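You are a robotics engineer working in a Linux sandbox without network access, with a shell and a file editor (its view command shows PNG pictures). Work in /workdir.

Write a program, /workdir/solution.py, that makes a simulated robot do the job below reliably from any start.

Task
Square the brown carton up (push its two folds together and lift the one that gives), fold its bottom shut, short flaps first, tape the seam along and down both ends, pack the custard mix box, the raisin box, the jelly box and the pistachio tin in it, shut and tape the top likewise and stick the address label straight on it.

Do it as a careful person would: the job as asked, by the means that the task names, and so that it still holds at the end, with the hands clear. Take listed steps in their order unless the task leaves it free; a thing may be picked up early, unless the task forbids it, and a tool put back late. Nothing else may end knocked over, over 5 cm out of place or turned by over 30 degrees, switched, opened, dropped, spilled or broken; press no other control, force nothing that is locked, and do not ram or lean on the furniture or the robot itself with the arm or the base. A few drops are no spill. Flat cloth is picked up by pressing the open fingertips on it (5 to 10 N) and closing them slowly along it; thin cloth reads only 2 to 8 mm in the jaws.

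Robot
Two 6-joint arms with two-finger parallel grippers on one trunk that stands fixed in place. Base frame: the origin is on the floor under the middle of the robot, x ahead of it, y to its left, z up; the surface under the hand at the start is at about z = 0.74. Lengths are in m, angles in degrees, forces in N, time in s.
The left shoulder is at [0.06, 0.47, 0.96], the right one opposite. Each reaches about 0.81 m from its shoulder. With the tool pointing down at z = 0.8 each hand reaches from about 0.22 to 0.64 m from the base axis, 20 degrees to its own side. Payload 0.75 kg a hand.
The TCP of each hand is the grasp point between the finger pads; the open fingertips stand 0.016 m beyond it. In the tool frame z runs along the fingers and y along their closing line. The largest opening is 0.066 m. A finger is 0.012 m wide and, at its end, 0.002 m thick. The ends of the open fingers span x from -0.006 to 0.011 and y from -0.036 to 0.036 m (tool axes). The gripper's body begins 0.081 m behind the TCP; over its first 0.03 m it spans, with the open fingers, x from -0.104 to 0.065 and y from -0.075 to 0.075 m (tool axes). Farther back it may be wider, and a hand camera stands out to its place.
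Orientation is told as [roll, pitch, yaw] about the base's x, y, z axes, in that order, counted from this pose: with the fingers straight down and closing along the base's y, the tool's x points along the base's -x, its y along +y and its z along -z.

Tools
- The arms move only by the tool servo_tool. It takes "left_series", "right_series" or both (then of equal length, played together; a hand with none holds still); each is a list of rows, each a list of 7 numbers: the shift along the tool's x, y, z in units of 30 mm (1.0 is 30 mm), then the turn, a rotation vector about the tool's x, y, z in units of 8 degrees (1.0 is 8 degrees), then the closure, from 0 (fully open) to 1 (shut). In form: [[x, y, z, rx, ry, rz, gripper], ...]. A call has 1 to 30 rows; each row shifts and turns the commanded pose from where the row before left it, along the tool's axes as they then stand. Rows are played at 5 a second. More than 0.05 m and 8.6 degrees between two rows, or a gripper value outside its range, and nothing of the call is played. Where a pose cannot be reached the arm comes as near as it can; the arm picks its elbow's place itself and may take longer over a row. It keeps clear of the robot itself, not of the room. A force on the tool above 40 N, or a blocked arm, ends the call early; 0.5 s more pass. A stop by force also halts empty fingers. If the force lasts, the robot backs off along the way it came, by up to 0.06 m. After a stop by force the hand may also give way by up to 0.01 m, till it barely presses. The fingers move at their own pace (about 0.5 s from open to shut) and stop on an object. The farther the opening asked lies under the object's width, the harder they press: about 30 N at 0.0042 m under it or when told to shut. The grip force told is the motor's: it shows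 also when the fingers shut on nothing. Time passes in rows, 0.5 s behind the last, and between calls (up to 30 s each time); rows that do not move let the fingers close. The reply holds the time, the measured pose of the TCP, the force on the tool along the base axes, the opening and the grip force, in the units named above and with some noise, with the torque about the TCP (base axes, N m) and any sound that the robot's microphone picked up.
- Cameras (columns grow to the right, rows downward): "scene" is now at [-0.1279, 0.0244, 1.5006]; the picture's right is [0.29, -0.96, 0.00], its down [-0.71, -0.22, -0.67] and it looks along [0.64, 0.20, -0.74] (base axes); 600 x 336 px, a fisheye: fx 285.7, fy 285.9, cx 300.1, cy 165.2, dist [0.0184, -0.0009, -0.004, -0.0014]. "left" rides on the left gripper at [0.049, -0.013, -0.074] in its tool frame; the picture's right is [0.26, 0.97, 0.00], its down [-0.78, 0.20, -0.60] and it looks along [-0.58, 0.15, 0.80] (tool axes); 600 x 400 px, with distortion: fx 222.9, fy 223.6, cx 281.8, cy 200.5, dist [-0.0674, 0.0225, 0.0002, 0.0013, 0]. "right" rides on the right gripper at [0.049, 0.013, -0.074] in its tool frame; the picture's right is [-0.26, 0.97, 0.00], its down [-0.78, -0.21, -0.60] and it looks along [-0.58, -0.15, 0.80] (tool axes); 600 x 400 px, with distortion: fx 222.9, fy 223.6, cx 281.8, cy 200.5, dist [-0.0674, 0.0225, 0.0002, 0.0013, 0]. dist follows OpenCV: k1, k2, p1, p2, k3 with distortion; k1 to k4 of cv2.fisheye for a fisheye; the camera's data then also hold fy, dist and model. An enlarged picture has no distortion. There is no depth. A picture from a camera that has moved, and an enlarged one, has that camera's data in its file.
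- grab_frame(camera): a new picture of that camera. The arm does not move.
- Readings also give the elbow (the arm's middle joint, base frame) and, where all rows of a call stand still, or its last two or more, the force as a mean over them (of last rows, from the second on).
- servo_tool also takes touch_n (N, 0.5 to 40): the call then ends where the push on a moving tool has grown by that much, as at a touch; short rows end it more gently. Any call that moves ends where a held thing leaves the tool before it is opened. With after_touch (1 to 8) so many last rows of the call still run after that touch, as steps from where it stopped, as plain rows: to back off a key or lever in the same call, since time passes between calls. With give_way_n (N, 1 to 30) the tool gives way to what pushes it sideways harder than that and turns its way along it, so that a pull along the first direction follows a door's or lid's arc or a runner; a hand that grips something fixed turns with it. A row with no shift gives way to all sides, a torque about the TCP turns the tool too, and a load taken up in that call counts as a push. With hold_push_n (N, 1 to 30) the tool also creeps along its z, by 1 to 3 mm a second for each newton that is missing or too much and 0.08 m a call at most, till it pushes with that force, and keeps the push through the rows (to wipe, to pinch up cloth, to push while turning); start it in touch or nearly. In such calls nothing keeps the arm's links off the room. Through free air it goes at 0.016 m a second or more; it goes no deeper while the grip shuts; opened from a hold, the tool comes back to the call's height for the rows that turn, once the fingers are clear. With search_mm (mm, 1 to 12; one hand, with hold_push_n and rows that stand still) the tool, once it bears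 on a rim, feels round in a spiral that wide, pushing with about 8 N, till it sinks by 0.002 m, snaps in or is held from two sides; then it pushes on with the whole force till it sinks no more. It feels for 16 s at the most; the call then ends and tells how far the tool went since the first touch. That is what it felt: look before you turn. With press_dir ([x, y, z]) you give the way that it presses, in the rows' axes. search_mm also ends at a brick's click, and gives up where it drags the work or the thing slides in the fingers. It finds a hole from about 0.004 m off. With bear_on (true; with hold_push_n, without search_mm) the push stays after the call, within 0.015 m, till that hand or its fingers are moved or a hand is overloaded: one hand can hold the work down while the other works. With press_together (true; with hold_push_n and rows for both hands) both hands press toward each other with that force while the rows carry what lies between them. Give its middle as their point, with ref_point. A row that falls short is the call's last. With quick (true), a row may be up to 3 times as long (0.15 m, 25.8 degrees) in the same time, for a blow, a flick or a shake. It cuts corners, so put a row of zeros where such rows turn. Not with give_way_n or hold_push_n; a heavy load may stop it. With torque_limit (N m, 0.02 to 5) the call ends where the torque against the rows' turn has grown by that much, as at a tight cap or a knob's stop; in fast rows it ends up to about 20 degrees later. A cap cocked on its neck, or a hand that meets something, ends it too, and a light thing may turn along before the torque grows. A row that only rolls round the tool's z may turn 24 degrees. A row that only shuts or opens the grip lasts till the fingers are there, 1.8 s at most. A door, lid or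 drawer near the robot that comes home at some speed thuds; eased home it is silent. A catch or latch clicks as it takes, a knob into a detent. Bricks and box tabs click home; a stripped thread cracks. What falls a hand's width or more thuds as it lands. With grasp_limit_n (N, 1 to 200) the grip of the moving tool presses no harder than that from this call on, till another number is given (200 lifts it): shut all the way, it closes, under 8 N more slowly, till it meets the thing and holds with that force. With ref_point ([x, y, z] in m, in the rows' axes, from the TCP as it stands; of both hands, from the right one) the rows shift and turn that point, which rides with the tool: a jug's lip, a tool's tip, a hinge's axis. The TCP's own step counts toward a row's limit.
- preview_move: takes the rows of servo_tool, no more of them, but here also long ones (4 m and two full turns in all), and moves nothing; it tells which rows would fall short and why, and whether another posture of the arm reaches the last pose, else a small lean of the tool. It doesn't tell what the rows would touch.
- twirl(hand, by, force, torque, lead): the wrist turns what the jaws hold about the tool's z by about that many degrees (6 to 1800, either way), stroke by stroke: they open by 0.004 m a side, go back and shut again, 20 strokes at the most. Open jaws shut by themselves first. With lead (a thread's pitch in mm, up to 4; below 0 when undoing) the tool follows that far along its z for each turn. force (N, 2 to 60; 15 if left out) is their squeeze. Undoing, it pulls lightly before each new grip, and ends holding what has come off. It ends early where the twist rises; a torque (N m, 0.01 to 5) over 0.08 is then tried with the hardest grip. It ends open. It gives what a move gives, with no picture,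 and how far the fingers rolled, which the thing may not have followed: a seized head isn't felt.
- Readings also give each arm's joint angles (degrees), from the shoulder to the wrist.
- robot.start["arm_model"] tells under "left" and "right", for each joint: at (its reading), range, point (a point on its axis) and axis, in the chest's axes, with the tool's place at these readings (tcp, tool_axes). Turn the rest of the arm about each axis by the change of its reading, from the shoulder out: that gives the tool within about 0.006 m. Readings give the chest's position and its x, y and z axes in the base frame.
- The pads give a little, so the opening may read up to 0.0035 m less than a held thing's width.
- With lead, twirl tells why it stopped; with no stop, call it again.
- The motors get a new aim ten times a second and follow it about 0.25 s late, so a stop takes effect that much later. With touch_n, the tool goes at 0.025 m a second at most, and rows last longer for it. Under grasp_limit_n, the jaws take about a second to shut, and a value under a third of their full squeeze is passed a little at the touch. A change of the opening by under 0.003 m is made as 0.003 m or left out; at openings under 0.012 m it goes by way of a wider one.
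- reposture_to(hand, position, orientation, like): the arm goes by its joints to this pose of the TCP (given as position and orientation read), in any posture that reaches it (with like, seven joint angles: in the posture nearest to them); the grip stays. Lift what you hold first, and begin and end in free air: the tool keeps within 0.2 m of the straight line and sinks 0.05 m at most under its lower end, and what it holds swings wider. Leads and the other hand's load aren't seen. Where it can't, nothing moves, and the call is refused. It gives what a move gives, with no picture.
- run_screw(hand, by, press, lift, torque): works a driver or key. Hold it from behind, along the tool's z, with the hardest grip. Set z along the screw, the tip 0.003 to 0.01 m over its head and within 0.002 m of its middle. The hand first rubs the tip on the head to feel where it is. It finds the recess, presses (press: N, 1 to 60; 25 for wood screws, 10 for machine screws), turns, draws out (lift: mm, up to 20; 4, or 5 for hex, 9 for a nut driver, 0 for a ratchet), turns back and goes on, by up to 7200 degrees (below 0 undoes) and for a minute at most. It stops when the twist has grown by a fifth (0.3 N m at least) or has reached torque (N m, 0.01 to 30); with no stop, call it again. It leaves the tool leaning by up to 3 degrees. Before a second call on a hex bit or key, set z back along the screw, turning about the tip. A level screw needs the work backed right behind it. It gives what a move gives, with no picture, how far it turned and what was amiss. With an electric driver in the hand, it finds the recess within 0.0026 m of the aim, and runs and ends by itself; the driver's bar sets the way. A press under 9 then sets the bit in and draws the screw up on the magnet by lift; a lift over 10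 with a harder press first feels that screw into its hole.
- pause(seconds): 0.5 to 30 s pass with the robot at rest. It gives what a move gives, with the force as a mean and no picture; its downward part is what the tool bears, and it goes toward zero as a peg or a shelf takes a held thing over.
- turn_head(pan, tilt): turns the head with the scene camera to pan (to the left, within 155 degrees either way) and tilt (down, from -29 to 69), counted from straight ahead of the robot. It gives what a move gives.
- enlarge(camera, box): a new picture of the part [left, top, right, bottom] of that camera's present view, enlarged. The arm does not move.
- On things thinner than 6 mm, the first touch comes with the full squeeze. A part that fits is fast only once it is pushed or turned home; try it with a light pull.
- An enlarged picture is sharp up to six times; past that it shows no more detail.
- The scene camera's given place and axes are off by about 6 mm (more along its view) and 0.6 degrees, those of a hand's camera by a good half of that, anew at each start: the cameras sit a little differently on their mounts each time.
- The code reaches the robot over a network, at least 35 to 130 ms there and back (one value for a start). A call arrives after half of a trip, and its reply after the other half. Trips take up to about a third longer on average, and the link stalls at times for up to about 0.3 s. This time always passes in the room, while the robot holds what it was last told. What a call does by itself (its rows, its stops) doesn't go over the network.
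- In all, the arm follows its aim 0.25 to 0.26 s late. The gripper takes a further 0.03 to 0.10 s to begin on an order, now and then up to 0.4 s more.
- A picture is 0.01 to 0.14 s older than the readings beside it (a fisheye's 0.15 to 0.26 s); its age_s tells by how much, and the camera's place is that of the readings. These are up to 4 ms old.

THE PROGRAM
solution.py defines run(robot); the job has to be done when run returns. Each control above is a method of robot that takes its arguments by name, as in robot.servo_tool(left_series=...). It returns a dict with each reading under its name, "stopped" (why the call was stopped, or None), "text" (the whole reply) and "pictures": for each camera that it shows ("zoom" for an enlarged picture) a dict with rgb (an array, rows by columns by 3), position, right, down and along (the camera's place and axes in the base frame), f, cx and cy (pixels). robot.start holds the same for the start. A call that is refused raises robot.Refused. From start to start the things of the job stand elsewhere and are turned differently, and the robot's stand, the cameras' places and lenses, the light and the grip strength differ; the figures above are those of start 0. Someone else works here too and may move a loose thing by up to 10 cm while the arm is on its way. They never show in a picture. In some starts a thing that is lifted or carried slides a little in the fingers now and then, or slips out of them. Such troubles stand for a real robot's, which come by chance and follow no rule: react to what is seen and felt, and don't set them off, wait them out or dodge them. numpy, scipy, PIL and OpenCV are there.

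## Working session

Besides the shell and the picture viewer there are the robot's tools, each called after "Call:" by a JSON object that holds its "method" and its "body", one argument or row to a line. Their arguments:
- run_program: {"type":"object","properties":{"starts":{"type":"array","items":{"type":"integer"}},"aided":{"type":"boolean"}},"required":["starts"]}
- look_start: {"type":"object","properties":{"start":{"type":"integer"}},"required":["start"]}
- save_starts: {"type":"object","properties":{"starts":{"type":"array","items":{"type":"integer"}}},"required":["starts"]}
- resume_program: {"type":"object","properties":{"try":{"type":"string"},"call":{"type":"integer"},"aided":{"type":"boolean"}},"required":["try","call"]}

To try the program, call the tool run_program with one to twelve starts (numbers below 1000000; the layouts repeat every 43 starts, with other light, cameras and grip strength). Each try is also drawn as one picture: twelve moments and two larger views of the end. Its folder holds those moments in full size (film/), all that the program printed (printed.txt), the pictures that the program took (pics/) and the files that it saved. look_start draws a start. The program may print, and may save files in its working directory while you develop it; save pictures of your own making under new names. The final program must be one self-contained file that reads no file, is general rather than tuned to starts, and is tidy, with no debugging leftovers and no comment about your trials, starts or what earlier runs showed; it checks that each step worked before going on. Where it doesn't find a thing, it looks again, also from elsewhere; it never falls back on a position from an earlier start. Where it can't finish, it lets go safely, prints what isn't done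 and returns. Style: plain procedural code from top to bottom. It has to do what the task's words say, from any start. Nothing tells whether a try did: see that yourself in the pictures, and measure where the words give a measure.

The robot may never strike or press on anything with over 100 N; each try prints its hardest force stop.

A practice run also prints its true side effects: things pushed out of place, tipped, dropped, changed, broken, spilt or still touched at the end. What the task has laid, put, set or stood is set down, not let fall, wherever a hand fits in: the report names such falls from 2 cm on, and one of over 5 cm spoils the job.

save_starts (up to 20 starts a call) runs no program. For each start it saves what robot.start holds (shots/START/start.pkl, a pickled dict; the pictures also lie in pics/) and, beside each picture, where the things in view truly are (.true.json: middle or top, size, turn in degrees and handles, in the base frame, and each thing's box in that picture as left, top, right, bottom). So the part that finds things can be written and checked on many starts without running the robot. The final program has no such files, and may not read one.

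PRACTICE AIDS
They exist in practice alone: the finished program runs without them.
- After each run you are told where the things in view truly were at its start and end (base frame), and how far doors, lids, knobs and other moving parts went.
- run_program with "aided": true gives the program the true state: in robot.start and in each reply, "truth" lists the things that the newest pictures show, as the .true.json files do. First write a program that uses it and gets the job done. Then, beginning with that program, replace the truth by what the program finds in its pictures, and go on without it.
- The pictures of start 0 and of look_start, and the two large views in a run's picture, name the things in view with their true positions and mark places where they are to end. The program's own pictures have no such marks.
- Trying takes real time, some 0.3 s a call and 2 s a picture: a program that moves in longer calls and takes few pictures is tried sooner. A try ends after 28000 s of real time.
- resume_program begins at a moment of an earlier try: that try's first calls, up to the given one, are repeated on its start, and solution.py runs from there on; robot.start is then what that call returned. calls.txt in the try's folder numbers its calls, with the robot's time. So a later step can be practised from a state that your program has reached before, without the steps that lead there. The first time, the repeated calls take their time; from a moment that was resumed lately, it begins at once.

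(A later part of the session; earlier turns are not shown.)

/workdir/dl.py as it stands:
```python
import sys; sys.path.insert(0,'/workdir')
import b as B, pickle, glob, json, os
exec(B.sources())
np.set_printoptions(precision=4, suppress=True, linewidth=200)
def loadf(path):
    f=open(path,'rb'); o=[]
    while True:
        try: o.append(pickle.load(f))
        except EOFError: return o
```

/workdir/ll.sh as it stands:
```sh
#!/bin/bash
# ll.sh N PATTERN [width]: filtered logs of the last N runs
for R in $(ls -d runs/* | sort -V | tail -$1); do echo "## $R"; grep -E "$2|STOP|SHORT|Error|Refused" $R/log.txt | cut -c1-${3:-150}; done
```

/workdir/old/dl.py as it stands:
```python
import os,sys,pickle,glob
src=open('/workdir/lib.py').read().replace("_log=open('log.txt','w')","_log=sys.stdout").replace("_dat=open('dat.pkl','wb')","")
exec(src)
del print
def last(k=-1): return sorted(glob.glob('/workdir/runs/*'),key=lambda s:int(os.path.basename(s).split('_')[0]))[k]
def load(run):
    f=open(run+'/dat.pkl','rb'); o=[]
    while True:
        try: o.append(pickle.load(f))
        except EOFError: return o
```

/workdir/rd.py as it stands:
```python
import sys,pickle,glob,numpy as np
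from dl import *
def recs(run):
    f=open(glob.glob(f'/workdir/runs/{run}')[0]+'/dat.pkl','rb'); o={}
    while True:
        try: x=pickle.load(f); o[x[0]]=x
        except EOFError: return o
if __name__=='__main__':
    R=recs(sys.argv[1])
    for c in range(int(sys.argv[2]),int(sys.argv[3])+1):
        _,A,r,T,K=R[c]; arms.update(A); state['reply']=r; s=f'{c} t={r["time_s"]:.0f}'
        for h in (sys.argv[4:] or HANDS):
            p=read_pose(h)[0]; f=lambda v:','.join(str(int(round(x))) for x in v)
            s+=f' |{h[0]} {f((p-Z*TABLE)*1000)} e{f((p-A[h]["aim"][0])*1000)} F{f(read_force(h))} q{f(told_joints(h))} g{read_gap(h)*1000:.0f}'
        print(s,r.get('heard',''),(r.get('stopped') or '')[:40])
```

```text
truly, parts that move: brown carton left wall turns from 90 (shut) to 0 (open) degrees: 2 at the start, 2 to 135 on the way, 89.3 at the end; brown carton left bottom flap turns from 90 (shut) to 0 (open) degrees: 0 at the start, 0 to 100 on the way, 89.7 at the end; brown carton front bottom flap turns from 90 (shut) to 0 (open) degrees: 0 at the start, -2.7 to 90.3 on the way, 90 at the end; brown carton back wall turns from 90 (shut) to 0 (open) degrees: 178 at the start, 45 to 178 on the way, 90.7 at the end; brown carton left top flap turns from 90 (shut) to 0 (open) degrees: 0 at the start, 0 to 102.9 on the way, 89.9 at the end; brown carton back bottom flap turns from 90 (shut) to 0 (open) degrees: 0 at the start, -10.9 to 90.3 on the way, 90 at the end; brown carton front top flap turns from 90 (shut) to 0 (open) degrees: 0 at the start, -41.2 to 90.3 on the way, 90.2 at the end; brown carton back top flap turns from 90 (shut) to 0 (open) degrees: 0 at the start, -49.2 to 90.3 on the way, 90.2 at the end

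start 52: the program ran to its end; ended at 1226 s after 650 calls; force stops 0; side effects: none; picture: runs/101_start52/film.png
truly, at the start (base frame, m): brown carton middle [0.402, -0.173, 0.742], turned -91.0 degrees; custard mix box middle [0.319, 0.089, 0.771], turned -91.0 degrees; brown carton inside top [0.355, -0.172, 0.818], turned -91.0 degrees; raisin box middle [0.428, 0.076, 0.765], turned -91.0 degrees; jelly box middle [0.438, 0.195, 0.764], turned -7.0 degrees; pistachio tin middle [0.329, 0.214, 0.771], turned -94.0 degrees; address label middle [0.623, 0.057, 0.815], turned -116.0 degrees; brown carton left wall middle [0.403, -0.143, 0.748], turned to 2.0 degrees (shut 90.0, open 0.0); brown carton left bottom flap middle [0.315, -0.141, 0.748], turned to 0.0 degrees (shut 90.0, open 0.0); brown carton front bottom flap middle [0.311, -0.171, 0.742], turned to 0.0 degrees (shut 90.0, open 0.0); goods board middle [0.383, 0.139, 0.745], turned -94.0 degrees; brown carton back wall middle [0.399, -0.323, 0.751], turned to 178.0 degrees (shut 90.0, open 0.0); brown carton left top flap middle [0.49, -0.145, 0.748], turned to 0.0 degrees (shut 90.0, open 0.0); brown carton back bottom flap middle [0.307, -0.321, 0.751], turned to 0.0 degrees (shut 90.0, open 0.0); brown carton front top flap middle [0.493, -0.175, 0.742], turned to 0.0 degrees (shut 90.0, open 0.0); brown carton back top flap middle [0.49, -0.325, 0.751], turned to 0.0 degrees (shut 90.0, open 0.0)
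truly, at the end (base frame, m): brown carton middle [0.443, -0.174, 0.795], turned -62.0 degrees; raisin box middle [0.355, -0.17, 0.805], turned 117.0 degrees; address label middle [0.35, -0.222, 0.85], turned -152.0 degrees; red tape gun middle [0.469, -0.577, 0.769], turned -4.0 degrees; brown carton right wall middle [0.424, -0.304, 0.795], turned to 90.1 degrees (shut 90.0, open 0.0); brown carton right top flap middle [0.406, -0.27, 0.844], turned to 89.9 degrees (shut 90.0, open 0.0); brown carton back top flap middle [0.34, -0.227, 0.848], turned to 90.2 degrees (shut 90.0, open 0.0); goods board middle [0.383, 0.139, 0.745], turned -94.0 degrees
truly, parts that move: brown carton left wall turns from 90 (shut) to 0 (open) degrees: 2 at the start, 2 to 135 on the way, 90.1 at the end; brown carton left bottom flap turns from 90 (shut) to 0 (open) degrees: 0 at the start, 0 to 104.3 on the way, 89.7 at the end; brown carton front bottom flap turns from 90 (shut) to 0 (open) degrees: 0 at the start, -3.6 to 90.3 on the way, 90 at the end; brown carton back wall turns from 90 (shut) to 0 (open) degrees: 178 at the start, 45 to 178 on the way, 89.9 at the end; brown carton left top flap turns from 90 (shut) to 0 (open) degrees: 0 at the start, -12 to 101.3 on the way, 89.9 at the end; brown carton back bottom flap turns from 90 (shut) to 0 (open) degrees: 0 at the start, -10.2 to 90.3 on the way, 90 at the end; brown carton front top flap turns from 90 (shut) to 0 (open) degrees: 0 at the start, -23.8 to 90.3 on the way, 90.2 at the end; brown carton back top flap turns from 90 (shut) to 0 (open) degrees: 0 at the start, -50.9 to 90.3 on the way, 90.2 at the end

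start 54: the program ran to its end; ended at 1475 s after 788 calls; force stops 0; side effects: none; picture: runs/101_start54/film.png
truly, at the start (base frame, m): brown carton middle [0.452, -0.134, 0.742], turned -104.0 degrees; custard mix box middle [0.288, 0.095, 0.771], turned -87.0 degrees; brown carton inside top [0.406, -0.123, 0.818], turned -104.0 degrees; raisin box middle [0.398, 0.09, 0.765], turned -87.0 degrees; jelly box middle [0.398, 0.21, 0.764], turned -3.0 degrees; pistachio tin middle [0.288, 0.22, 0.771], turned -90.0 degrees; address label middle [0.571, 0.067, 0.815], turned -70.0 degrees; brown carton front bottom flap middle [0.363, -0.112, 0.742], turned to 0.0 degrees (shut 90.0, open 0.0); brown carton left bottom flap middle [0.374, -0.084, 0.748], turned to 0.0 degrees (shut 90.0, open 0.0); brown carton left wall middle [0.459, -0.105, 0.748], turned to 2.0 degrees (shut 90.0, open 0.0); brown carton back bottom flap middle [0.328, -0.258, 0.751], turned to 0.0 degrees (shut 90.0, open 0.0); brown carton back wall middle [0.416, -0.28, 0.751], turned to 178.0 degrees (shut 90.0, open 0.0); brown carton left top flap middle [0.544, -0.126, 0.748], turned to 0.0 degrees (shut 90.0, open 0.0); brown carton front top flap middle [0.541, -0.156, 0.742], turned to 0.0 degrees (shut 90.0, open 0.0); brown carton back top flap middle [0.505, -0.301, 0.751], turned to 0.0 degrees (shut 90.0, open 0.0); goods board middle [0.348, 0.15, 0.745], turned -90.0 degrees
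truly, at the end (base frame, m): brown carton middle [0.436, -0.186, 0.795], turned -59.0 degrees; raisin box middle [0.349, -0.186, 0.805], turned 121.0 degrees; jelly box middle [0.394, -0.264, 0.803], turned -58.0 degrees; address label middle [0.338, -0.242, 0.85], turned -149.0 degrees; red tape gun middle [0.483, -0.544, 0.769], turned 35.0 degrees; brown carton right top flap middle [0.406, -0.283, 0.844], turned to 89.9 degrees (shut 90.0, open 0.0); brown carton right wall middle [0.425, -0.316, 0.795], turned to 90.7 degrees (shut 90.0, open 0.0); brown carton back top flap middle [0.336, -0.244, 0.848], turned to 90.2 degrees (shut 90.0, open 0.0); brown carton back wall middle [0.303, -0.264, 0.795], turned to 89.3 degrees (shut 90.0, open 0.0); goods board middle [0.348, 0.15, 0.745], turned -90.0 degrees
truly, parts that move: brown carton front bottom flap turns from 90 (shut) to 0 (open) degrees: 0 at the start, -3.3 to 90.3 on the way, 90 at the end; brown carton left bottom flap turns from 90 (shut) to 0 (open) degrees: 0 at the start, 0 to 98.2 on the way, 89.7 at the end; brown carton left wall turns from 90 (shut) to 0 (open) degrees: 2 at the start, 2 to 135 on the way, 90.7 at the end; brown carton back bottom flap turns from 90 (shut) to 0 (open) degrees: 0 at the start, -10 to 90.3 on the way, 90 at the end; brown carton back wall turns from 90 (shut) to 0 (open) degrees: 178 at the start, 45 to 178 on the way, 89.3 at the end; brown carton left top flap turns from 90 (shut) to 0 (open) degrees: 0 at the start, -5.6 to 105.2 on the way, 89.9 at the end; brown carton front top flap turns from 90 (shut) to 0 (open) degrees: 0 at the start, -40.2 to 90.3 on the way, 90.2 at the end; brown carton back top flap turns from 90 (shut) to 0 (open) degrees: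 0 at the start, -50.2 to 90.3 on the way, 90.2 at the end

start 55: the program ran to its end; ended at 1307 s after 679 calls; force stops 0; side effects: none; picture: runs/101_start55/film.png
truly, at the start (base frame, m): brown carton middle [0.424, -0.077, 0.742], turned -96.0 degrees; custard mix box middle [0.291, 0.18, 0.771], turned -95.0 degrees; brown carton inside top [0.377, -0.073, 0.818], turned -96.0 degrees; raisin box middle [0.399, 0.161, 0.765], turned -95.0 degrees; jelly box middle [0.415, 0.28, 0.764], turned -11.0 degrees; pistachio tin middle [0.307, 0.304, 0.771], turned -98.0 degrees; address label middle [0.545, 0.141, 0.815], turned -83.0 degrees; brown carton left bottom flap middle [0.34, -0.039, 0.748], turned to 0.0 degrees (shut 90.0, open 0.0); brown carton front bottom flap middle [0.333, -0.068, 0.742], turned to 0.0 degrees (shut 90.0, open 0.0); goods board middle [0.358, 0.227, 0.745], turned -98.0 degrees; brown carton left wall middle [0.427, -0.047, 0.748], turned to 2.0 degrees (shut 90.0, open 0.0); brown carton back bottom flap middle [0.319, -0.217, 0.751], turned to 0.0 degrees (shut 90.0, open 0.0); brown carton back wall middle [0.409, -0.226, 0.751], turned to 178.0 degrees (shut 90.0, open 0.0); brown carton left top flap middle [0.514, -0.056, 0.748], turned to 0.0 degrees (shut 90.0, open 0.0); label feeder middle [0.571, 0.144, 0.777], turned -83.0 degrees; brown carton front top flap middle [0.515, -0.086, 0.742], turned to 0.0 degrees (shut 90.0, open 0.0)
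truly, at the end (base frame, m): brown carton middle [0.437, -0.164, 0.795], turned -57.0 degrees; raisin box middle [0.346, -0.167, 0.805], turned 123.0 degrees; address label middle [0.345, -0.224, 0.85], turned -148.0 degrees; red tape gun middle [0.454, -0.52, 0.769], turned 2.0 degrees; goods board middle [0.358, 0.227, 0.745], turned -98.0 degrees; brown carton right top flap middle [0.409, -0.264, 0.844], turned to 89.9 degrees (shut 90.0, open 0.0); brown carton right wall middle [0.43, -0.296, 0.795], turned to 89.6 degrees (shut 90.0, open 0.0); brown carton back top flap middle [0.34, -0.227, 0.848], turned to 90.2 degrees (shut 90.0, open 0.0); brown carton back wall middle [0.308, -0.248, 0.795], turned to 90.4 degrees (shut 90.0, open 0.0)
truly, parts that move: brown carton left bottom flap turns from 90 (shut) to 0 (open) degrees: 0 at the start, 0 to 102.1 on the way, 89.7 at the end; brown carton front bottom flap turns from 90 (shut) to 0 (open) degrees: 0 at the start, -4 to 90.3 on the way, 90 at the end; brown carton left wall turns from 90 (shut) to 0 (open) degrees: 2 at the start, 2 to 134.8 on the way, 89.6 at the end; brown carton back bottom flap turns from 90 (shut) to 0 (open) degrees: 0 at the start, -10 to 90.3 on the way, 90 at the end; brown carton back wall turns from 90 (shut) to 0 (open) degrees: 178 at the start, 45.2 to 178 on the way, 90.4 at the end; brown carton left top flap turns from 90 (shut) to 0 (open) degrees: 0 at the start, -6.3 to 105.6 on the way, 89.9 at the end; brown carton front top flap turns from 90 (shut) to 0 (open) degrees: 0 at the start, -42.8 to 90.3 on the way, 90.2 at the end; brown carton back top flap turns from 90 (shut) to 0 (open) degrees: 0 at the start, -51 to 90.3 on the way, 90.2 at the end

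start 56: the program ran to its end; ended at 1215 s after 664 calls; force stops 0; side effects: none; picture: runs/101_start56/film.png
truly, at the start (base frame, m): brown carton middle [0.393, -0.032, 0.742], turned -76.0 degrees; custard mix box middle [0.311, 0.178, 0.771], turned -86.0 degrees; brown carton inside top [0.348, -0.043, 0.818], turned -76.0 degrees; raisin box middle [0.421, 0.174, 0.765], turned -86.0 degrees; jelly box middle [0.419, 0.294, 0.764], turned -2.0 degrees; pistachio tin middle [0.309, 0.303, 0.771], turned -89.0 degrees; address label middle [0.632, 0.216, 0.815], turned -97.0 degrees; brown carton left bottom flap middle [0.301, -0.023, 0.748], turned to 0.0 degrees (shut 90.0, open 0.0); brown carton front bottom flap middle [0.305, -0.053, 0.742], turned to 0.0 degrees (shut 90.0, open 0.0); brown carton left wall middle [0.386, -0.002, 0.748], turned to 2.0 degrees (shut 90.0, open 0.0); brown carton back bottom flap middle [0.34, -0.199, 0.751], turned to 0.0 degrees (shut 90.0, open 0.0); brown carton back wall middle [0.429, -0.177, 0.751], turned to 178.0 degrees (shut 90.0, open 0.0); goods board middle [0.37, 0.234, 0.745], turned -89.0 degrees; brown carton left top flap middle [0.471, 0.018, 0.748], turned to 0.0 degrees (shut 90.0, open 0.0); brown carton front top flap middle [0.482, -0.01, 0.742], turned to 0.0 degrees (shut 90.0, open 0.0); brown carton back top flap middle [0.518, -0.155, 0.751], turned to 0.0 degrees (shut 90.0, open 0.0)
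truly, at the end (base frame, m): brown carton middle [0.434, -0.182, 0.795], turned -63.0 degrees; raisin box middle [0.345, -0.179, 0.805], turned 117.0 degrees; address label middle [0.34, -0.231, 0.85], turned -153.0 degrees; goods board middle [0.37, 0.234, 0.745], turned -89.0 degrees; red tape gun middle [0.538, -0.48, 0.769], turned -16.0 degrees; brown carton right wall middle [0.415, -0.313, 0.795], turned to 89.4 degrees (shut 90.0, open 0.0); brown carton right top flap middle [0.397, -0.279, 0.844], turned to 89.8 degrees (shut 90.0, open 0.0); brown carton back top flap middle [0.332, -0.236, 0.848], turned to 90.2 degrees (shut 90.0, open 0.0); brown carton back wall middle [0.298, -0.253, 0.795], turned to 90.6 degrees (shut 90.0, open 0.0)
truly, parts that move: brown carton left bottom flap turns from 90 (shut) to 0 (open) degrees: 0 at the start, 0 to 105.9 on the way, 89.7 at the end; brown carton front bottom flap turns from 90 (shut) to 0 (open) degrees: 0 at the start, -3.8 to 90.3 on the way, 90 at the end; brown carton left wall turns from 90 (shut) to 0 (open) degrees: 2 at the start, 2 to 134 on the way, 89.4 at the end; brown carton back bottom flap turns from 90 (shut) to 0 (open) degrees: 0 at the start, -9.3 to 90.3 on the way, 90 at the end; brown carton back wall turns from 90 (shut) to 0 (open) degrees: 178 at the start, 46 to 178 on the way, 90.6 at the end; brown carton left top flap turns from 90 (shut) to 0 (open) degrees: 0 at the start, -5.6 to 99.5 on the way, 89.8 at the end; brown carton front top flap turns from 90 (shut) to 0 (open) degrees: 0 at the start, -47.6 to 90.3 on the way, 90.1 at the end; brown carton back top flap turns from 90 (shut) to 0 (open) degrees: 0 at the start, -50.7 to 90.3 on the way, 90.2 at the end

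start 57: the program ran to its end; ended at 1758 s after 996 calls; force stops 1, the hardest at 42 N; side effects: none; picture: runs/101_start57/film.png
truly, at the start (base frame, m): custard mix box middle [0.311, 0.326, 0.771], turned -169.0 degrees; brown carton inside top [0.351, -0.057, 0.818], turned 7.0 degrees; raisin box middle [0.321, 0.216, 0.765], turned -169.0 degrees; jelly box middle [0.44, 0.234, 0.764], turned -85.0 degrees; pistachio tin middle [0.435, 0.344, 0.771], turned -172.0 degrees; address label middle [0.619, 0.223, 0.815], turned -114.0 degrees; brown carton left bottom flap middle [0.326, -0.101, 0.748], turned to 0.0 degrees (shut 90.0, open 0.0); brown carton left wall middle [0.315, -0.014, 0.748], turned to 2.0 degrees (shut 90.0, open 0.0); brown carton front bottom flap middle [0.356, -0.101, 0.742], turned to 0.0 degrees (shut 90.0, open 0.0); brown carton left top flap middle [0.305, 0.073, 0.748], turned to 0.0 degrees (shut 90.0, open 0.0); brown carton front top flap middle [0.334, 0.08, 0.742], turned to 0.0 degrees (shut 90.0, open 0.0); brown carton back bottom flap middle [0.505, -0.083, 0.751], turned to 0.0 degrees (shut 90.0, open 0.0); brown carton back wall middle [0.494, 0.007, 0.751], turned to 178.0 degrees (shut 90.0, open 0.0); goods board middle [0.374, 0.274, 0.745], turned -172.0 degrees; brown carton back top flap middle [0.483, 0.098, 0.751], turned to 0.0 degrees (shut 90.0, open 0.0); label feeder middle [0.643, 0.213, 0.777], turned -114.0 degrees
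truly, at the end (base frame, m): raisin box middle [0.357, -0.189, 0.805], turned -52.0 degrees; address label middle [0.619, 0.223, 0.815], turned -114.0 degrees; red tape gun middle [0.434, -0.474, 0.769], turned 32.0 degrees; goods board middle [0.374, 0.274, 0.745], turned -172.0 degrees; brown carton back top flap middle [0.34, -0.264, 0.879], turned to 36.2 degrees (shut 90.0, open 0.0); brown carton right top flap middle [0.426, -0.285, 0.847], turned to 85.5 degrees (shut 90.0, open 0.0); brown carton right wall middle [0.449, -0.315, 0.795], turned to 89.9 degrees (shut 90.0, open 0.0); brown carton back wall middle [0.323, -0.278, 0.795], turned to 90.1 degrees (shut 90.0, open 0.0)
truly, parts that move: brown carton left bottom flap turns from 90 (shut) to 0 (open) degrees: 0 at the start, 0 to 98.2 on the way, 89.7 at the end; brown carton left wall turns from 90 (shut) to 0 (open) degrees: 2 at the start, 2 to 135 on the way, 89.9 at the end; brown carton front bottom flap turns from 90 (shut) to 0 (open) degrees: 0 at the start, -4.1 to 90.3 on the way, 90 at the end; brown carton left top flap turns from 90 (shut) to 0 (open) degrees: 0 at the start, 0 to 98.5 on the way, 85.5 at the end; brown carton front top flap turns from 90 (shut) to 0 (open) degrees: 0 at the start, -39.3 to 89.4 on the way, 36.7 at the end; brown carton back bottom flap turns from 90 (shut) to 0 (open) degrees: 0 at the start, -12.1 to 90.3 on the way, 90 at the end; brown carton back wall turns from 90 (shut) to 0 (open) degrees: 178 at the start, 45 to 178 on the way, 90.1 at the end; brown carton back top flap turns from 90 (shut) to 0 (open) degrees: 0 at the start, -47.4 to 89.1 on the way, 36.2 at the end
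```

```bash
cd /workdir && ./ll.sh 12 'TROUBLE|GAVE|END|^LAB|SHORT|Error|STOP.*force on' 175
```

```text
## runs/101_start2
SHORT 172 [('left hand out of reach, approached as far as the arm can', "row 15 (row 15: the arm can't take that pose from this posture; short by 0.002 m and 3.0 degrees)")]
TROUBLE [279] shut and tape the bottom: the right hand cannot reach [ 0.54  -0.39   1.007] swing:298<is_taped:1589<shut_and_tape:1951<attempt:2031
TROUBLE [732] shut and tape the top: the tape does not stick to the seam lay_along:1478<tape_left_end:1540<shut_and_tape:1946<attempt:2031
TROUBLE [808] shut and tape the top: the tape does not stick to the seam lay_along:1478<tape_left_end:1540<shut_and_tape:1946<attempt:2031
TROUBLE [883] shut and tape the top: the tape does not stick to the seam lay_along:1478<tape_left_end:1540<shut_and_tape:1946<attempt:2031
TROUBLE [885] draw the right hand back: the right hand cannot reach [ 0.565 -0.77   0.922] commands:212<play:225<move:271<put_gun_back:1567<let_go:2013
TROUBLE [887] draw the right hand back: the right hand cannot reach [ 0.565 -0.77   0.922] commands:212<play:225<move:271<put_gun_back:1567<let_go:2013
TROUBLE [889] draw the right hand back: the right hand cannot reach [ 0.565 -0.77   0.922] commands:212<play:225<move:271<put_gun_back:1567<let_go:2013
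TROUBLE [970] shut and tape the top: the right hand cannot reach [ 0.565 -0.77   0.922] commands:212<play:225<move:271<put_gun_back:1567<shut_and_tape:1947
TROUBLE [972] draw the right hand back: the right hand cannot reach [ 0.565 -0.77   0.922] commands:212<play:225<move:271<put_gun_back:1567<let_go:2013
TROUBLE [974] draw the right hand back: the right hand cannot reach [ 0.565 -0.77   0.922] commands:212<play:225<move:271<put_gun_back:1567<let_go:2013
TROUBLE [976] draw the right hand back: the right hand cannot reach [ 0.565 -0.77   0.922] commands:212<play:225<move:271<put_gun_back:1567<let_go:2013
GAVE UP
## runs/101_start44
STOP 373 stopped in row 4 (right hand): the held thing left the tool; the commanded pose is now the measured one
TROUBLE [373] pack the pistachio tin: a move was stopped in row 4 (right hand): the held thing left the tool; the commanded pose is now the measured one play:245<move:271<take
LAB uvz=-2,-31,110 yaw=0 tilt=0 z=[0.85, 0.85] c=371,-214
== END [675] t=1277.1
## runs/101_start45
SHORT 172 [('left hand out of reach, approached as far as the arm can', "row 15 (row 15: the arm can't take that pose from this posture; short by 0.001 m and 3.0 degrees)")]
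TROUBLE [245] shut and tape the bottom: the tape does not stick to the seam lay_along:1478<tape_left_end:1540<shut_and_tape:1946<attempt:2031
STOP 249 stopped in row 3 (right hand): the force on the tool passed its limit at 40 N (the readings are from after the
TROUBLE [249] draw the right hand back: a move was stopped in row 3 (right hand): the force on the tool passed its limit at 40 N (the readings are from after the stop); the co
STOP 253 stopped in row 3 (right hand): the force on the tool passed its limit at 40 N (the readings are from after the
TROUBLE [253] draw the right hand back: a move was stopped in row 3 (right hand): the force on the tool passed its limit at 40 N (the readings are from after the stop); the co
STOP 257 stopped in row 3 (right hand): the force on the tool passed its limit at 40 N (the readings are from after the
TROUBLE [257] draw the right hand back: a move was stopped in row 3 (right hand): the force on the tool passed its limit at 40 N (the readings are from after the stop); the co
STOP 259 stopped in row 1 (right hand): the force on the tool changed by as much as was asked; the commanded pose now l
TROUBLE [290] shut and tape the bottom: the tape gun is not to be seen find:665<find_thing:768<take_gun:1386<shut_and_tape:1943<attempt:2031
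TROUBLE [323] shut and tape the bottom: the tape gun is not to be seen find:665<find_thing:768<take_gun:1386<shut_and_tape:1943<attempt:2031
TROUBLE [356] shut and tape the bottom: the tape gun is not to be seen find:665<find_thing:768<take_gun:1386<shut_and_tape:1943<attempt:2031
GAVE UP
## runs/101_start47
TROUBLE [79] square the carton up: a fingertip has slipped off its fold squeeze:1062<lift_fold:1072<square_up:1100<open_carton:1923<attempt:2031
TROUBLE [131] square the carton up: a fingertip has slipped off its fold squeeze:1062<lift_fold:1072<square_up:1100<open_carton:1923<attempt:2031
SHORT 633 [('left hand out of reach, approached as far as the arm can', "row 11 (row 11: the arm can't take that pose from this posture; short by 0.023 m and 6.0 degrees)")]
TROUBLE [682] shut and tape the top: the tape does not stick to the end of the carton lay_on_end:1521<tape_right_end:1532<shut_and_tape:1944<attempt:2031
SHORT 690 [('left hand out of reach, approached as far as the arm can', "row 2 (row 2: the arm can't take that pose from this posture; short by 0.014 m and 3.0 degrees)")]
SHORT 692 [('left hand out of reach, approached as far as the arm can', "row 1 (row 1: the arm can't take that pose from this posture; short by 0.007 m and 1.0 degrees)")]
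TROUBLE [750] shut and tape the top: the tape does not stick to the seam lay_along:1478<tape_right_end:1536<shut_and_tape:1944<attempt:2031
TROUBLE [827] shut and tape the top: the tape does not stick to the seam lay_along:1478<tape_right_end:1536<shut_and_tape:1944<attempt:2031
TROUBLE [923] shut and tape the top: the tape does not stick to the seam lay_along:1478<tape_right_end:1536<shut_and_tape:1944<attempt:2031
GAVE UP
## runs/101_start48
TROUBLE [494] pack the raisin box: the left hand cannot reach [ 0.336 -0.034  0.771] commands:212<play:225<move:271<draw_clear:1636<take_goods:1661
TROUBLE [669] shut and tape the top: the tape leaves part of the seam bare shut_and_tape:1952<attempt:2031
TROUBLE [740] shut and tape the top: the tape does not stick to the seam lay_along:1478<tape_left_end:1540<shut_and_tape:1946<attempt:2031
TROUBLE [812] shut and tape the top: the tape does not stick to the seam lay_along:1478<tape_right_end:1536<shut_and_tape:1944<attempt:2031
TROUBLE [891] shut and tape the top: the tape does not stick to the seam lay_along:1478<tape_left_end:1540<shut_and_tape:1946<attempt:2031
GAVE UP
## runs/101_start49
STOP 316 stopped in row 4 (left hand): the held thing left the tool; the commanded pose is now the measured one
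TROUBLE [316] pack the custard mix box: a move was stopped in row 4 (left hand): the held thing left the tool; the commanded pose is now the measured one play:245<move:271<tak
STOP 364 stopped in row 4 (right hand): the held thing left the tool; the commanded pose is now the measured one
TROUBLE [364] pack the custard mix box: a move was stopped in row 4 (right hand): the held thing left the tool; the commanded pose is now the measured one play:245<move:271<ta
STOP 369 stopped in row 8 (right hand): the force on the tool changed by as much as was asked; the commanded pose now l
STOP 389 stopped in row 4 (right hand): the force on the tool passed its limit at 52 N (the readings are from after the
TROUBLE [389] pack the custard mix box: a move was stopped in row 4 (right hand): the force on the tool passed its limit at 52 N (the readings are from after the stop); the co
STOP 419 stopped in row 26 (right hand): the force on the tool changed by as much as was asked; the commanded pose now 
STOP 421 stopped in row 2 (right hand): the force on the tool changed by as much as was asked; the commanded pose now l
TROUBLE [421] pack the custard mix box: the custard mix box has not come down in its place set_down:1706<pack:1759<attempt:2031
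GAVE UP
## runs/101_start50
LAB uvz=2,-32,111 yaw=0 tilt=0 z=[0.85, 0.852] c=384,-220
== END [655] t=1260.1
## runs/101_start52
LAB uvz=-1,-27,110 yaw=1 tilt=0 z=[0.85, 0.85] c=374,-209
== END [650] t=1225.2
## runs/101_start54
TROUBLE [630] shut and tape the top: the tape leaves part of the seam bare shut_and_tape:1952<attempt:2031
LAB uvz=-1,-36,110 yaw=0 tilt=0 z=[0.85, 0.851] c=369,-222
== END [788] t=1473.8
## runs/101_start55
SHORT 517 [('left hand out of reach, approached as far as the arm can', "row 10 (row 10: the arm can't take that pose from this posture; short by 0.009 m and 6.0 degrees)")]
LAB uvz=-2,-32,110 yaw=0 tilt=0 z=[0.85, 0.85] c=371,-205
== END [679] t=1306.3
## runs/101_start56
LAB uvz=2,-28,110 yaw=1 tilt=0 z=[0.85, 0.85] c=366,-221
== END [664] t=1214.0
## runs/101_start57
TROUBLE [179] shut and tape the bottom: the fingers do not reach from one short flap to the other fold_short_flaps:1207<shut_and_tape:1935<attempt:2031
TROUBLE [233] shut and tape the bottom: the fingers do not reach from one short flap to the other fold_short_flaps:1207<shut_and_tape:1935<attempt:2031
TROUBLE [287] shut and tape the bottom: the fingers do not reach from one short flap to the other fold_short_flaps:1207<shut_and_tape:1935<attempt:2031
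STOP 713 stopped in row 7 (right hand): the force on the tool passed its limit at 42 N (the readings are from after the
TROUBLE [713] shut and tape the top: a move was stopped in row 7 (right hand): the force on the tool passed its limit at 42 N (the readings are from after the stop); the comma
TROUBLE [791] shut and tape the top: the tape does not stick to the seam lay_along:1478<tape_right_end:1536<shut_and_tape:1944<attempt:2031
TROUBLE [887] shut and tape the top: the tape does not stick to the seam lay_along:1478<tape_right_end:1536<shut_and_tape:1944<attempt:2031
TROUBLE [982] shut and tape the top: the tape does not stick to the seam lay_along:1478<tape_right_end:1536<shut_and_tape:1944<attempt:2031
GAVE UP
```

```bash
cd /workdir && show(){ awk -v a=$2 -v b=$3 'match($0,/^\[[0-9]+\]/){n=substr($0,2,RLENGTH-2)+0} n>=a&&n<=b' runs/$1/log.txt | cut -c1-${4:-150}; }; declare -f show > show.sh; echo 'show "$@"' >> show.sh; chmod +x show.sh; echo "--45"; show 101_start45 200 246; echo "--2"; show 101_start2 700 733
```

```text
--45
[201] seen 20 right 511,-773 [23.1] 0.82 96
  lies [-0.4  0. ] 0.7 76
[206] gun 0.022 13.2 |l 342,-149,190 e-2,0,6 F-1,0,25 |r 479,-803,7 e-1,1,-3 F2,-2,6
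[209] gun 0.0217 32.8 |r 478,-806,163 e-3,-2,-2 F0,-1,-7
[214] seen 21 scene 54,43713 [ 0.  0. -0. -0.] 0.63 130
[214] seen 22 right 54,43713 [ 0.  0. -0. -0.] 0.63 130
[214] hang true=-211,-23,30 dR=-2,-1,0 c=377,-210
[216] -0.124 -0.044  -124,-1,-47 g21.7 true=-122,-7,-47 dR=-1,-1,-1 c=377,-210
[217] -0.122 -0.044 rip -121,-1,-45 g22.0 true=-120,-3,-48 dR=0,0,1 c=376,-211
[218] -0.122 -0.022 rip -119,-4,-24 g22.0 true=-121,-6,-34 dR=0,0,3 c=376,-211
[219] -0.124 -0.022  -120,-1,-22 g22.0 true=-122,-4,-31 dR=-1,-1,3 c=376,-211
[220] -0.122 -0.022  -119,0,-23 g22.0 true=-120,-3,-30 dR=0,-1,2 c=376,-211
[221] -0.122 0 rip -119,0,-3 g22.0 true=-121,-4,-14 dR=-1,-1,3 c=376,-211
[222] -0.124 0  -122,0,-1 g22.0 true=-123,-5,-9 dR=-1,-1,2 c=376,-211
[223] -0.122 0  -118,-1,-3 g22.0 true=-120,-3,-13 dR=0,-1,3 c=376,-211
[224] -0.118 0.016 rip -105,3,21 g22.0 true=-109,-2,12 dR=-1,-1,3 c=376,-211
[225] -0.1 0.026  -92,-2,25 g22.0 true=-97,-3,20 dR=1,0,2 c=376,-211
[226] -0.096 0.024 rip -77,4,33 g27.0 true=-15,-2,18 dR=12,-7,-13 c=376,-211
[227] -0.096 0.015  -70,7,36 g27.0 true=-11,7,16 dR=15,-6,-13 c=377,-210
[228] -0.062 0.015 rip -39,6,38 g27.4 true=20,7,16 dR=16,-7,-14 c=377,-210
[229] -0.03 0.015 rip -8,3,38 g27.4 true=54,-3,18 dR=12,-8,-14 c=377,-210
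[234] 0.01 0.015  21,8,47 g27.4 true=77,6,15 dR=14,-7,-14 c=378,-209
[235] 0.01 0.022 rip 26,2,49 g27.0 true=76,7,15 dR=16,-6,-13 c=374,-212
[236] -0.03 0.022 rip -8,-3,41 g26.6 true=46,1,15 dR=16,-6,-12 c=375,-212
[237] -0.03 0.015  -13,0,37 g28.1 true=50,-1,17 dR=15,-7,-14 c=377,-210
[238] 0.01 0.015  26,4,41 g30.4 true=90,11,15 dR=23,-8,-16 c=379,-209
[239] 0.01 0.022 rip 35,-1,45 g27.4 true=90,0,15 dR=18,-8,-13 c=375,-212
[240] -0.03 0.022 rip, rip -10,-4,38 g27.4 true=47,-4,15 dR=18,-7,-13 c=376,-211
[241] -0.03 0.015  -11,-4,27 g31.5 true=61,-8,16 dR=20,-9,-17 c=380,-208
[242] 0.01 0.015  47,-6,20 g33.4 true=126,-13,6 dR=20,-11,-19 c=379,-209
[243] 0.01 0.022  53,-5,23 g31.5 true=123,-11,3 dR=22,-11,-17 c=376,-211
[244] -0.03 0.022  -15,3,35 g27.0 true=45,-18,18 dR=13,-11,-14 c=376,-211
[245] -0.03 0.015  -12,-7,20 g31.5 true=68,-33,20 dR=14,-15,-18 c=375,-212
TROUBLE [245] shut and tape the bottom: the tape does not stick to the seam lay_along:1478<tape_left_end:1540<shut_and_tape:1946<attempt:2031
STOP 249 stopped in row 3 (right hand): the force on the tool passed its limit at 40 N (the readings are from after the
TROUBLE [249] draw the right hand back: a move was stopped in row 3 (right hand): the force on the tool passed its limit at 40 N (the readings are fro
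STOP 253 stopped in row 3 (right hand): the force on the tool passed its limit at 40 N (the readings are from after the
TROUBLE [253] draw the right hand back: a move was stopped in row 3 (right hand): the force on the tool passed its limit at 40 N (the readings are fro
STOP 257 stopped in row 3 (right hand): the force on the tool passed its limit at 40 N (the readings are from after the
TROUBLE [257] draw the right hand back: a move was stopped in row 3 (right hand): the force on the tool passed its limit at 40 N (the readings are fro
STOP 259 stopped in row 1 (right hand): the force on the tool changed by as much as was asked; the commanded pose now l
--2
[700] -0.122 -0.044  -122,1,-42 g22.0 true=-121,-3,-48 dR=0,-1,2 c=365,-211
[701] -0.122 -0.022 rip -119,-4,-23 g22.4 true=-121,-11,-36 dR=-1,-2,4 c=365,-211
[702] -0.124 -0.022  -120,0,-20 g22.4 true=-121,-6,-32 dR=-1,-1,3 c=365,-211
[703] -0.122 -0.022  -119,2,-20 g22.4 true=-121,-5,-32 dR=-1,-1,4 c=365,-211
[704] -0.122 0 rip -118,-3,-1 g22.4 true=-121,-11,-15 dR=-2,-2,4 c=365,-211
[705] -0.124 0  -119,0,2 g22.4 true=-121,-6,-10 dR=-1,-1,3 c=365,-211
[706] -0.122 0  -119,0,0 g22.4 true=-121,-7,-12 dR=-2,-2,4 c=365,-211
[707] -0.118 0.016  -95,-1,21 g22.0 true=-95,-7,15 dR=-2,-1,2 c=365,-211
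[708] -0.1 0.026  -89,-1,26 g22.0 true=-89,-8,22 dR=-3,-1,1 c=365,-211
[709] -0.096 0.024  -83,-1,24 g22.0 true=-84,-6,21 dR=-1,-1,1 c=365,-211
[710] -0.096 0.015 rip -82,-4,15 g22.0 true=-76,-3,15 dR=5,0,-1 c=365,-211
[711] -0.062 0.015 rip -54,-3,14 g22.0 true=-46,-24,16 dR=-11,-3,-2 c=365,-211
[712] -0.03 0.015  -26,2,13 g22.0 true=-16,-18,16 dR=-4,-5,-2 c=365,-211
[713] -0.03 0.022  -24,-2,16 g22.0 true=-17,-9,17 dR=0,-1,-2 c=365,-211
[714] -0.062 0.022  -55,2,20 g22.0 true=-47,-3,21 dR=1,-1,-2 c=365,-211
[715] -0.062 0.015 rip -59,-4,14 g22.0 true=-50,-13,15 dR=-3,-2,-2 c=365,-211
[716] -0.03 0.015 rip -26,-1,10 g22.4 true=-11,-2,14 dR=9,-2,-4 c=365,-211
[721] 0.01 0.015 snap 11,-13,-7 g22.7 true=40,-81,19 dR=7,-24,-5 c=365,-211
[722] 0.01 0.022  13,-1,9 g21.7 true=22,-43,19 dR=-1,-12,-2 c=365,-211
[723] -0.03 0.022  -24,4,18 g21.7 true=-19,-41,27 dR=-3,-13,-1 c=365,-211
[724] -0.03 0.015  -29,-11,2 g22.0 true=-20,-64,18 dR=0,-17,-2 c=365,-211
[725] 0.01 0.015  4,-16,-12 g21.7 true=14,-95,22 dR=0,-26,0 c=365,-211
[726] 0.01 0.022  15,3,15 g21.7 true=24,-76,42 dR=0,-25,-1 c=365,-211
[727] -0.03 0.022  -25,3,19 g21.7 true=-22,-74,44 dR=1,-25,0 c=365,-211
[728] -0.03 0.015  -36,-25,-12 g21.7 true=-32,-103,21 dR=-1,-26,0 c=365,-211
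[729] 0.01 0.015  6,-26,-22 g21.7 true=17,-104,14 dR=0,-26,0 c=365,-211
[730] 0.01 0.022  15,-1,14 g21.7 true=25,-82,43 dR=0,-26,-1 c=365,-211
[731] -0.03 0.022  -24,5,19 g21.7 true=-23,-83,50 dR=-6,-27,-1 c=365,-211
[732] -0.03 0.015  -40,-32,-18 g21.7 true=-37,-110,17 dR=0,-26,0 c=365,-211
TROUBLE [732] shut and tape the top: the tape does not stick to the seam lay_along:1478<tape_left_end:1540<shut_and_tape:1946<attempt:2031
```

```bash
cd /workdir && python3 rd.py 101_start45 222 229 | cut -c1-190; ./show.sh 101_start2 690 699;  python3 rd.py 101_start2 709 722 right | cut -c1-190; ./show.sh 101_start2 222 262
```

```text
222 t=407 |l 341,-150,190 e-3,0,6 F-3,3,24 q67,41,59,-9,41,14 g66 |r 551,-440,254 e-1,2,-1 F-5,1,-4 q-18,27,86,61,85,-46 g22  
223 t=408 |l 341,-150,190 e-3,0,6 F-4,5,26 q67,41,59,-9,41,14 g66 |r 549,-438,252 e-2,3,-4 F10,-9,-6 q-18,27,87,61,84,-46 g22  
224 t=411 |l 341,-150,190 e-3,0,6 F-2,3,24 q67,41,59,-9,41,14 g66 |r 531,-404,315 e-3,8,-2 F5,-3,-3 q-12,12,90,52,76,-41 g22 rip 
225 t=415 |l 341,-150,190 e-3,0,6 F-2,3,24 q67,41,59,-9,41,14 g66 |r 497,-357,360 e-4,3,-3 F5,0,-2 q0,-3,95,36,65,-35 g22  
226 t=417 |l 341,-150,190 e-3,0,6 F-1,2,25 q67,41,59,-9,41,14 g66 |r 478,-326,380 e-6,6,5 F2,1,2 q9,-9,97,25,58,-24 g27 rip 
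227 t=419 |l 342,-149,190 e-2,0,6 F-2,2,25 q67,41,59,-9,41,14 g66 |r 469,-316,385 e-7,4,15 F3,-3,21 q13,-12,100,19,54,-18 g27  
228 t=421 |l 342,-149,190 e-2,0,6 F-2,2,25 q67,41,59,-9,41,14 g66 |r 443,-282,392 e-3,-2,18 F5,-2,24 q24,-16,102,5,50,-2 g27 rip 
229 t=424 |l 342,-149,190 e-2,0,6 F-2,4,25 q67,41,59,-9,41,14 g66 |r 424,-257,392 e-3,-3,18 F5,-2,24 q31,-17,103,-1,49,6 g27 rip 
[691] gun 0.0217 32.6 |r 485,-807,162 e-2,0,-3 F2,-2,-7
[696] seen 61 scene 308,43902 [-0.2  0.  -0.  -0. ] 0.53 108
[696] seen 62 right 308,43902 [-0.2  0.  -0.  -0. ] 0.53 108
[696] hang true=-213,-18,30 dR=0,-1,0 c=365,-211
[699] -0.124 -0.044 rip -124,0,-46 g21.7 true=-121,-6,-46 dR=-1,-1,0 c=365,-211
709 t=1296 |r 461,-334,299 e-4,5,-3 F6,1,-3 q10,-11,114,27,44,-30 g22  
710 t=1297 |r 451,-322,295 e-7,3,-3 F3,-1,8 q16,-13,117,17,40,-21 g22 rip 
711 t=1300 |r 432,-282,299 e-5,-2,-3 F2,0,10 q28,-15,117,-2,37,1 g22 rip 
712 t=1302 |r 423,-255,297 e0,-4,-4 F0,-2,11 q34,-13,116,-9,38,11 g22  
713 t=1303 |r 419,-252,301 e-3,0,-8 F1,1,-7 q35,-14,116,-9,39,10 g22  
714 t=1305 |r 435,-279,305 e-3,0,-3 F1,0,-6 q28,-14,116,-2,38,0 g22  
715 t=1306 |r 433,-284,299 e-5,-4,-3 F4,1,17 q28,-14,117,-2,38,-1 g22 rip 
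716 t=1308 |r 422,-256,294 e-2,-6,-7 F0,-3,14 q34,-13,116,-10,38,12 g22 rip 
717 t=1309 |r 422,-256,294 e-2,-6,-7 F1,-4,14 q34,-13,116,-10,38,12 g22  
718 t=1311 |r 422,-256,294 e-2,-5,-7 F1,-3,14 q34,-13,116,-10,38,12 g22  
719 t=1314 |r 423,-256,294 e-2,-5,-7 F1,-2,15 q34,-13,116,-10,38,12 g22  
720 t=1315 |r 423,-256,294 e-2,-5,-7 F1,-3,14 q34,-13,116,-10,38,12 g22  
721 t=1318 |r 386,-194,281 e-6,-7,-24 F-2,-3,-4 q53,-7,112,-35,47,38 g23 snap 
722 t=1320 |r 392,-188,297 e-2,-2,-15 F0,0,-5 q53,-7,110,-35,48,37 g22  
[222] -0.122 -0.022  -119,-1,-20 g22.0 true=-121,-3,-29 dR=0,0,3 c=377,-214
[223] -0.122 0 rip -118,0,-1 g22.0 true=-121,-5,-10 dR=-1,-1,3 c=377,-214
[224] -0.124 0  -120,2,0 g22.0 true=-123,-1,-10 dR=0,-1,3 c=377,-214
[225] -0.122 0  -118,0,-1 g22.4 true=-121,-6,-13 dR=-1,-1,3 c=377,-214
[226] -0.118 0.016  -98,-1,22 g22.0 true=-101,-3,14 dR=1,0,2 c=377,-214
[227] -0.1 0.026  -93,-1,27 g22.0 true=-95,-1,24 dR=2,0,1 c=377,-214
[228] -0.096 0.024  -88,0,25 g21.7 true=-89,-5,23 dR=-2,0,0 c=377,-214
[229] -0.096 0.015 rip -86,-4,15 g22.0 true=-84,-11,14 dR=-2,-1,-1 c=377,-214
[230] -0.062 0.015 rip -60,-4,15 g21.7 true=-58,-13,14 dR=-3,-1,-1 c=377,-214
[231] -0.03 0.015 rip -30,-4,15 g21.7 true=-28,-12,14 dR=-3,-1,-1 c=377,-214
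[236] 0.01 0.015 rip, rip 1,4,15 g21.7 true=3,-10,15 dR=-1,-3,-1 c=377,-214
[237] 0.045 0.015 rip 34,2,14 g21.7 true=31,-13,15 dR=-2,-3,1 c=376,-214
[238] 0.08 0.015 rip, rip 69,1,11 g22.0 true=62,-14,15 dR=-1,-3,2 c=376,-215
[239] 0.092 0.015  89,0,9 g22.0 true=81,-17,16 dR=-1,-4,3 c=376,-215
[240] 0.106 0.012  105,4,6 g22.0 true=99,-14,15 dR=-1,-4,3 c=376,-215
[241] 0.122 0 rip 126,2,-14 g21.7 true=129,-11,-14 dR=0,-2,-1 c=376,-215
[242] 0.126 -0.008  126,3,-16 g21.7 true=128,-10,-14 dR=0,-3,0 c=376,-215
[243] 0.124 -0.008  124,2,-18 g21.7 true=127,-11,-18 dR=1,-3,-1 c=376,-215
[244] 0.122 -0.008 rip 115,1,-16 g22.0 true=121,-13,-19 dR=0,-3,-2 c=378,-215
[245] 0.122 -0.025  113,-1,-27 g22.0 true=122,-19,-34 dR=1,-4,-4 c=378,-215
[246] 0.124 -0.025  122,-3,-31 g22.4 true=132,-18,-39 dR=1,-3,-4 c=378,-215
[247] 0.122 -0.025  109,2,-32 g22.4 true=122,-15,-38 dR=1,-5,-4 c=381,-216
[248] 0.122 -0.042  108,2,-44 g22.4 true=122,-18,-51 dR=2,-6,-4 c=381,-216
[249] 0.124 -0.042  122,-3,-48 g22.4 true=138,-21,-58 dR=2,-6,-5 c=381,-216
[250] 0.122 -0.042  104,2,-49 g22.4 true=123,-20,-58 dR=3,-7,-5 c=384,-216
[251] 0.124 -0.008  124,1,-18 g22.4 true=142,-22,-27 dR=3,-7,-4 c=384,-216
[252] 0.122 -0.008  101,4,-13 g22.7 true=124,-20,-23 dR=3,-8,-5 c=388,-217
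[253] 0.122 -0.025  100,1,-26 g22.7 true=125,-25,-36 dR=3,-8,-5 c=388,-217
[254] 0.124 -0.025  122,-4,-32 g22.7 true=147,-26,-42 dR=3,-8,-5 c=388,-217
[255] 0.122 -0.025  95,4,-28 g22.7 true=126,-21,-39 dR=4,-9,-6 c=392,-218
[256] 0.122 -0.042  100,1,-43 g22.7 true=130,-24,-54 dR=3,-9,-5 c=392,-218
[257] 0.124 -0.042  122,-4,-47 g22.7 true=153,-26,-58 dR=3,-9,-5 c=392,-218
[258] 0.122 -0.042  92,3,-46 g22.7 true=125,-23,-58 dR=4,-9,-5 c=395,-218
[259] 0.122 -0.046  94,-2,-46 g22.7 true=129,-27,-54 dR=3,-9,-5 c=395,-218
[260] 0.122 -0.046  94,-3,-46 g22.7 true=127,-22,-52 dR=2,-7,-5 c=395,-218
[261] 0.122 -0.046  95,-2,-47 g22.7 true=129,-22,-51 dR=3,-7,-5 c=395,-218
[262] 0.124 -0.048  123,-3,-55 g22.0 true=147,-10,-57 dR=0,-3,-3 c=395,-218
```

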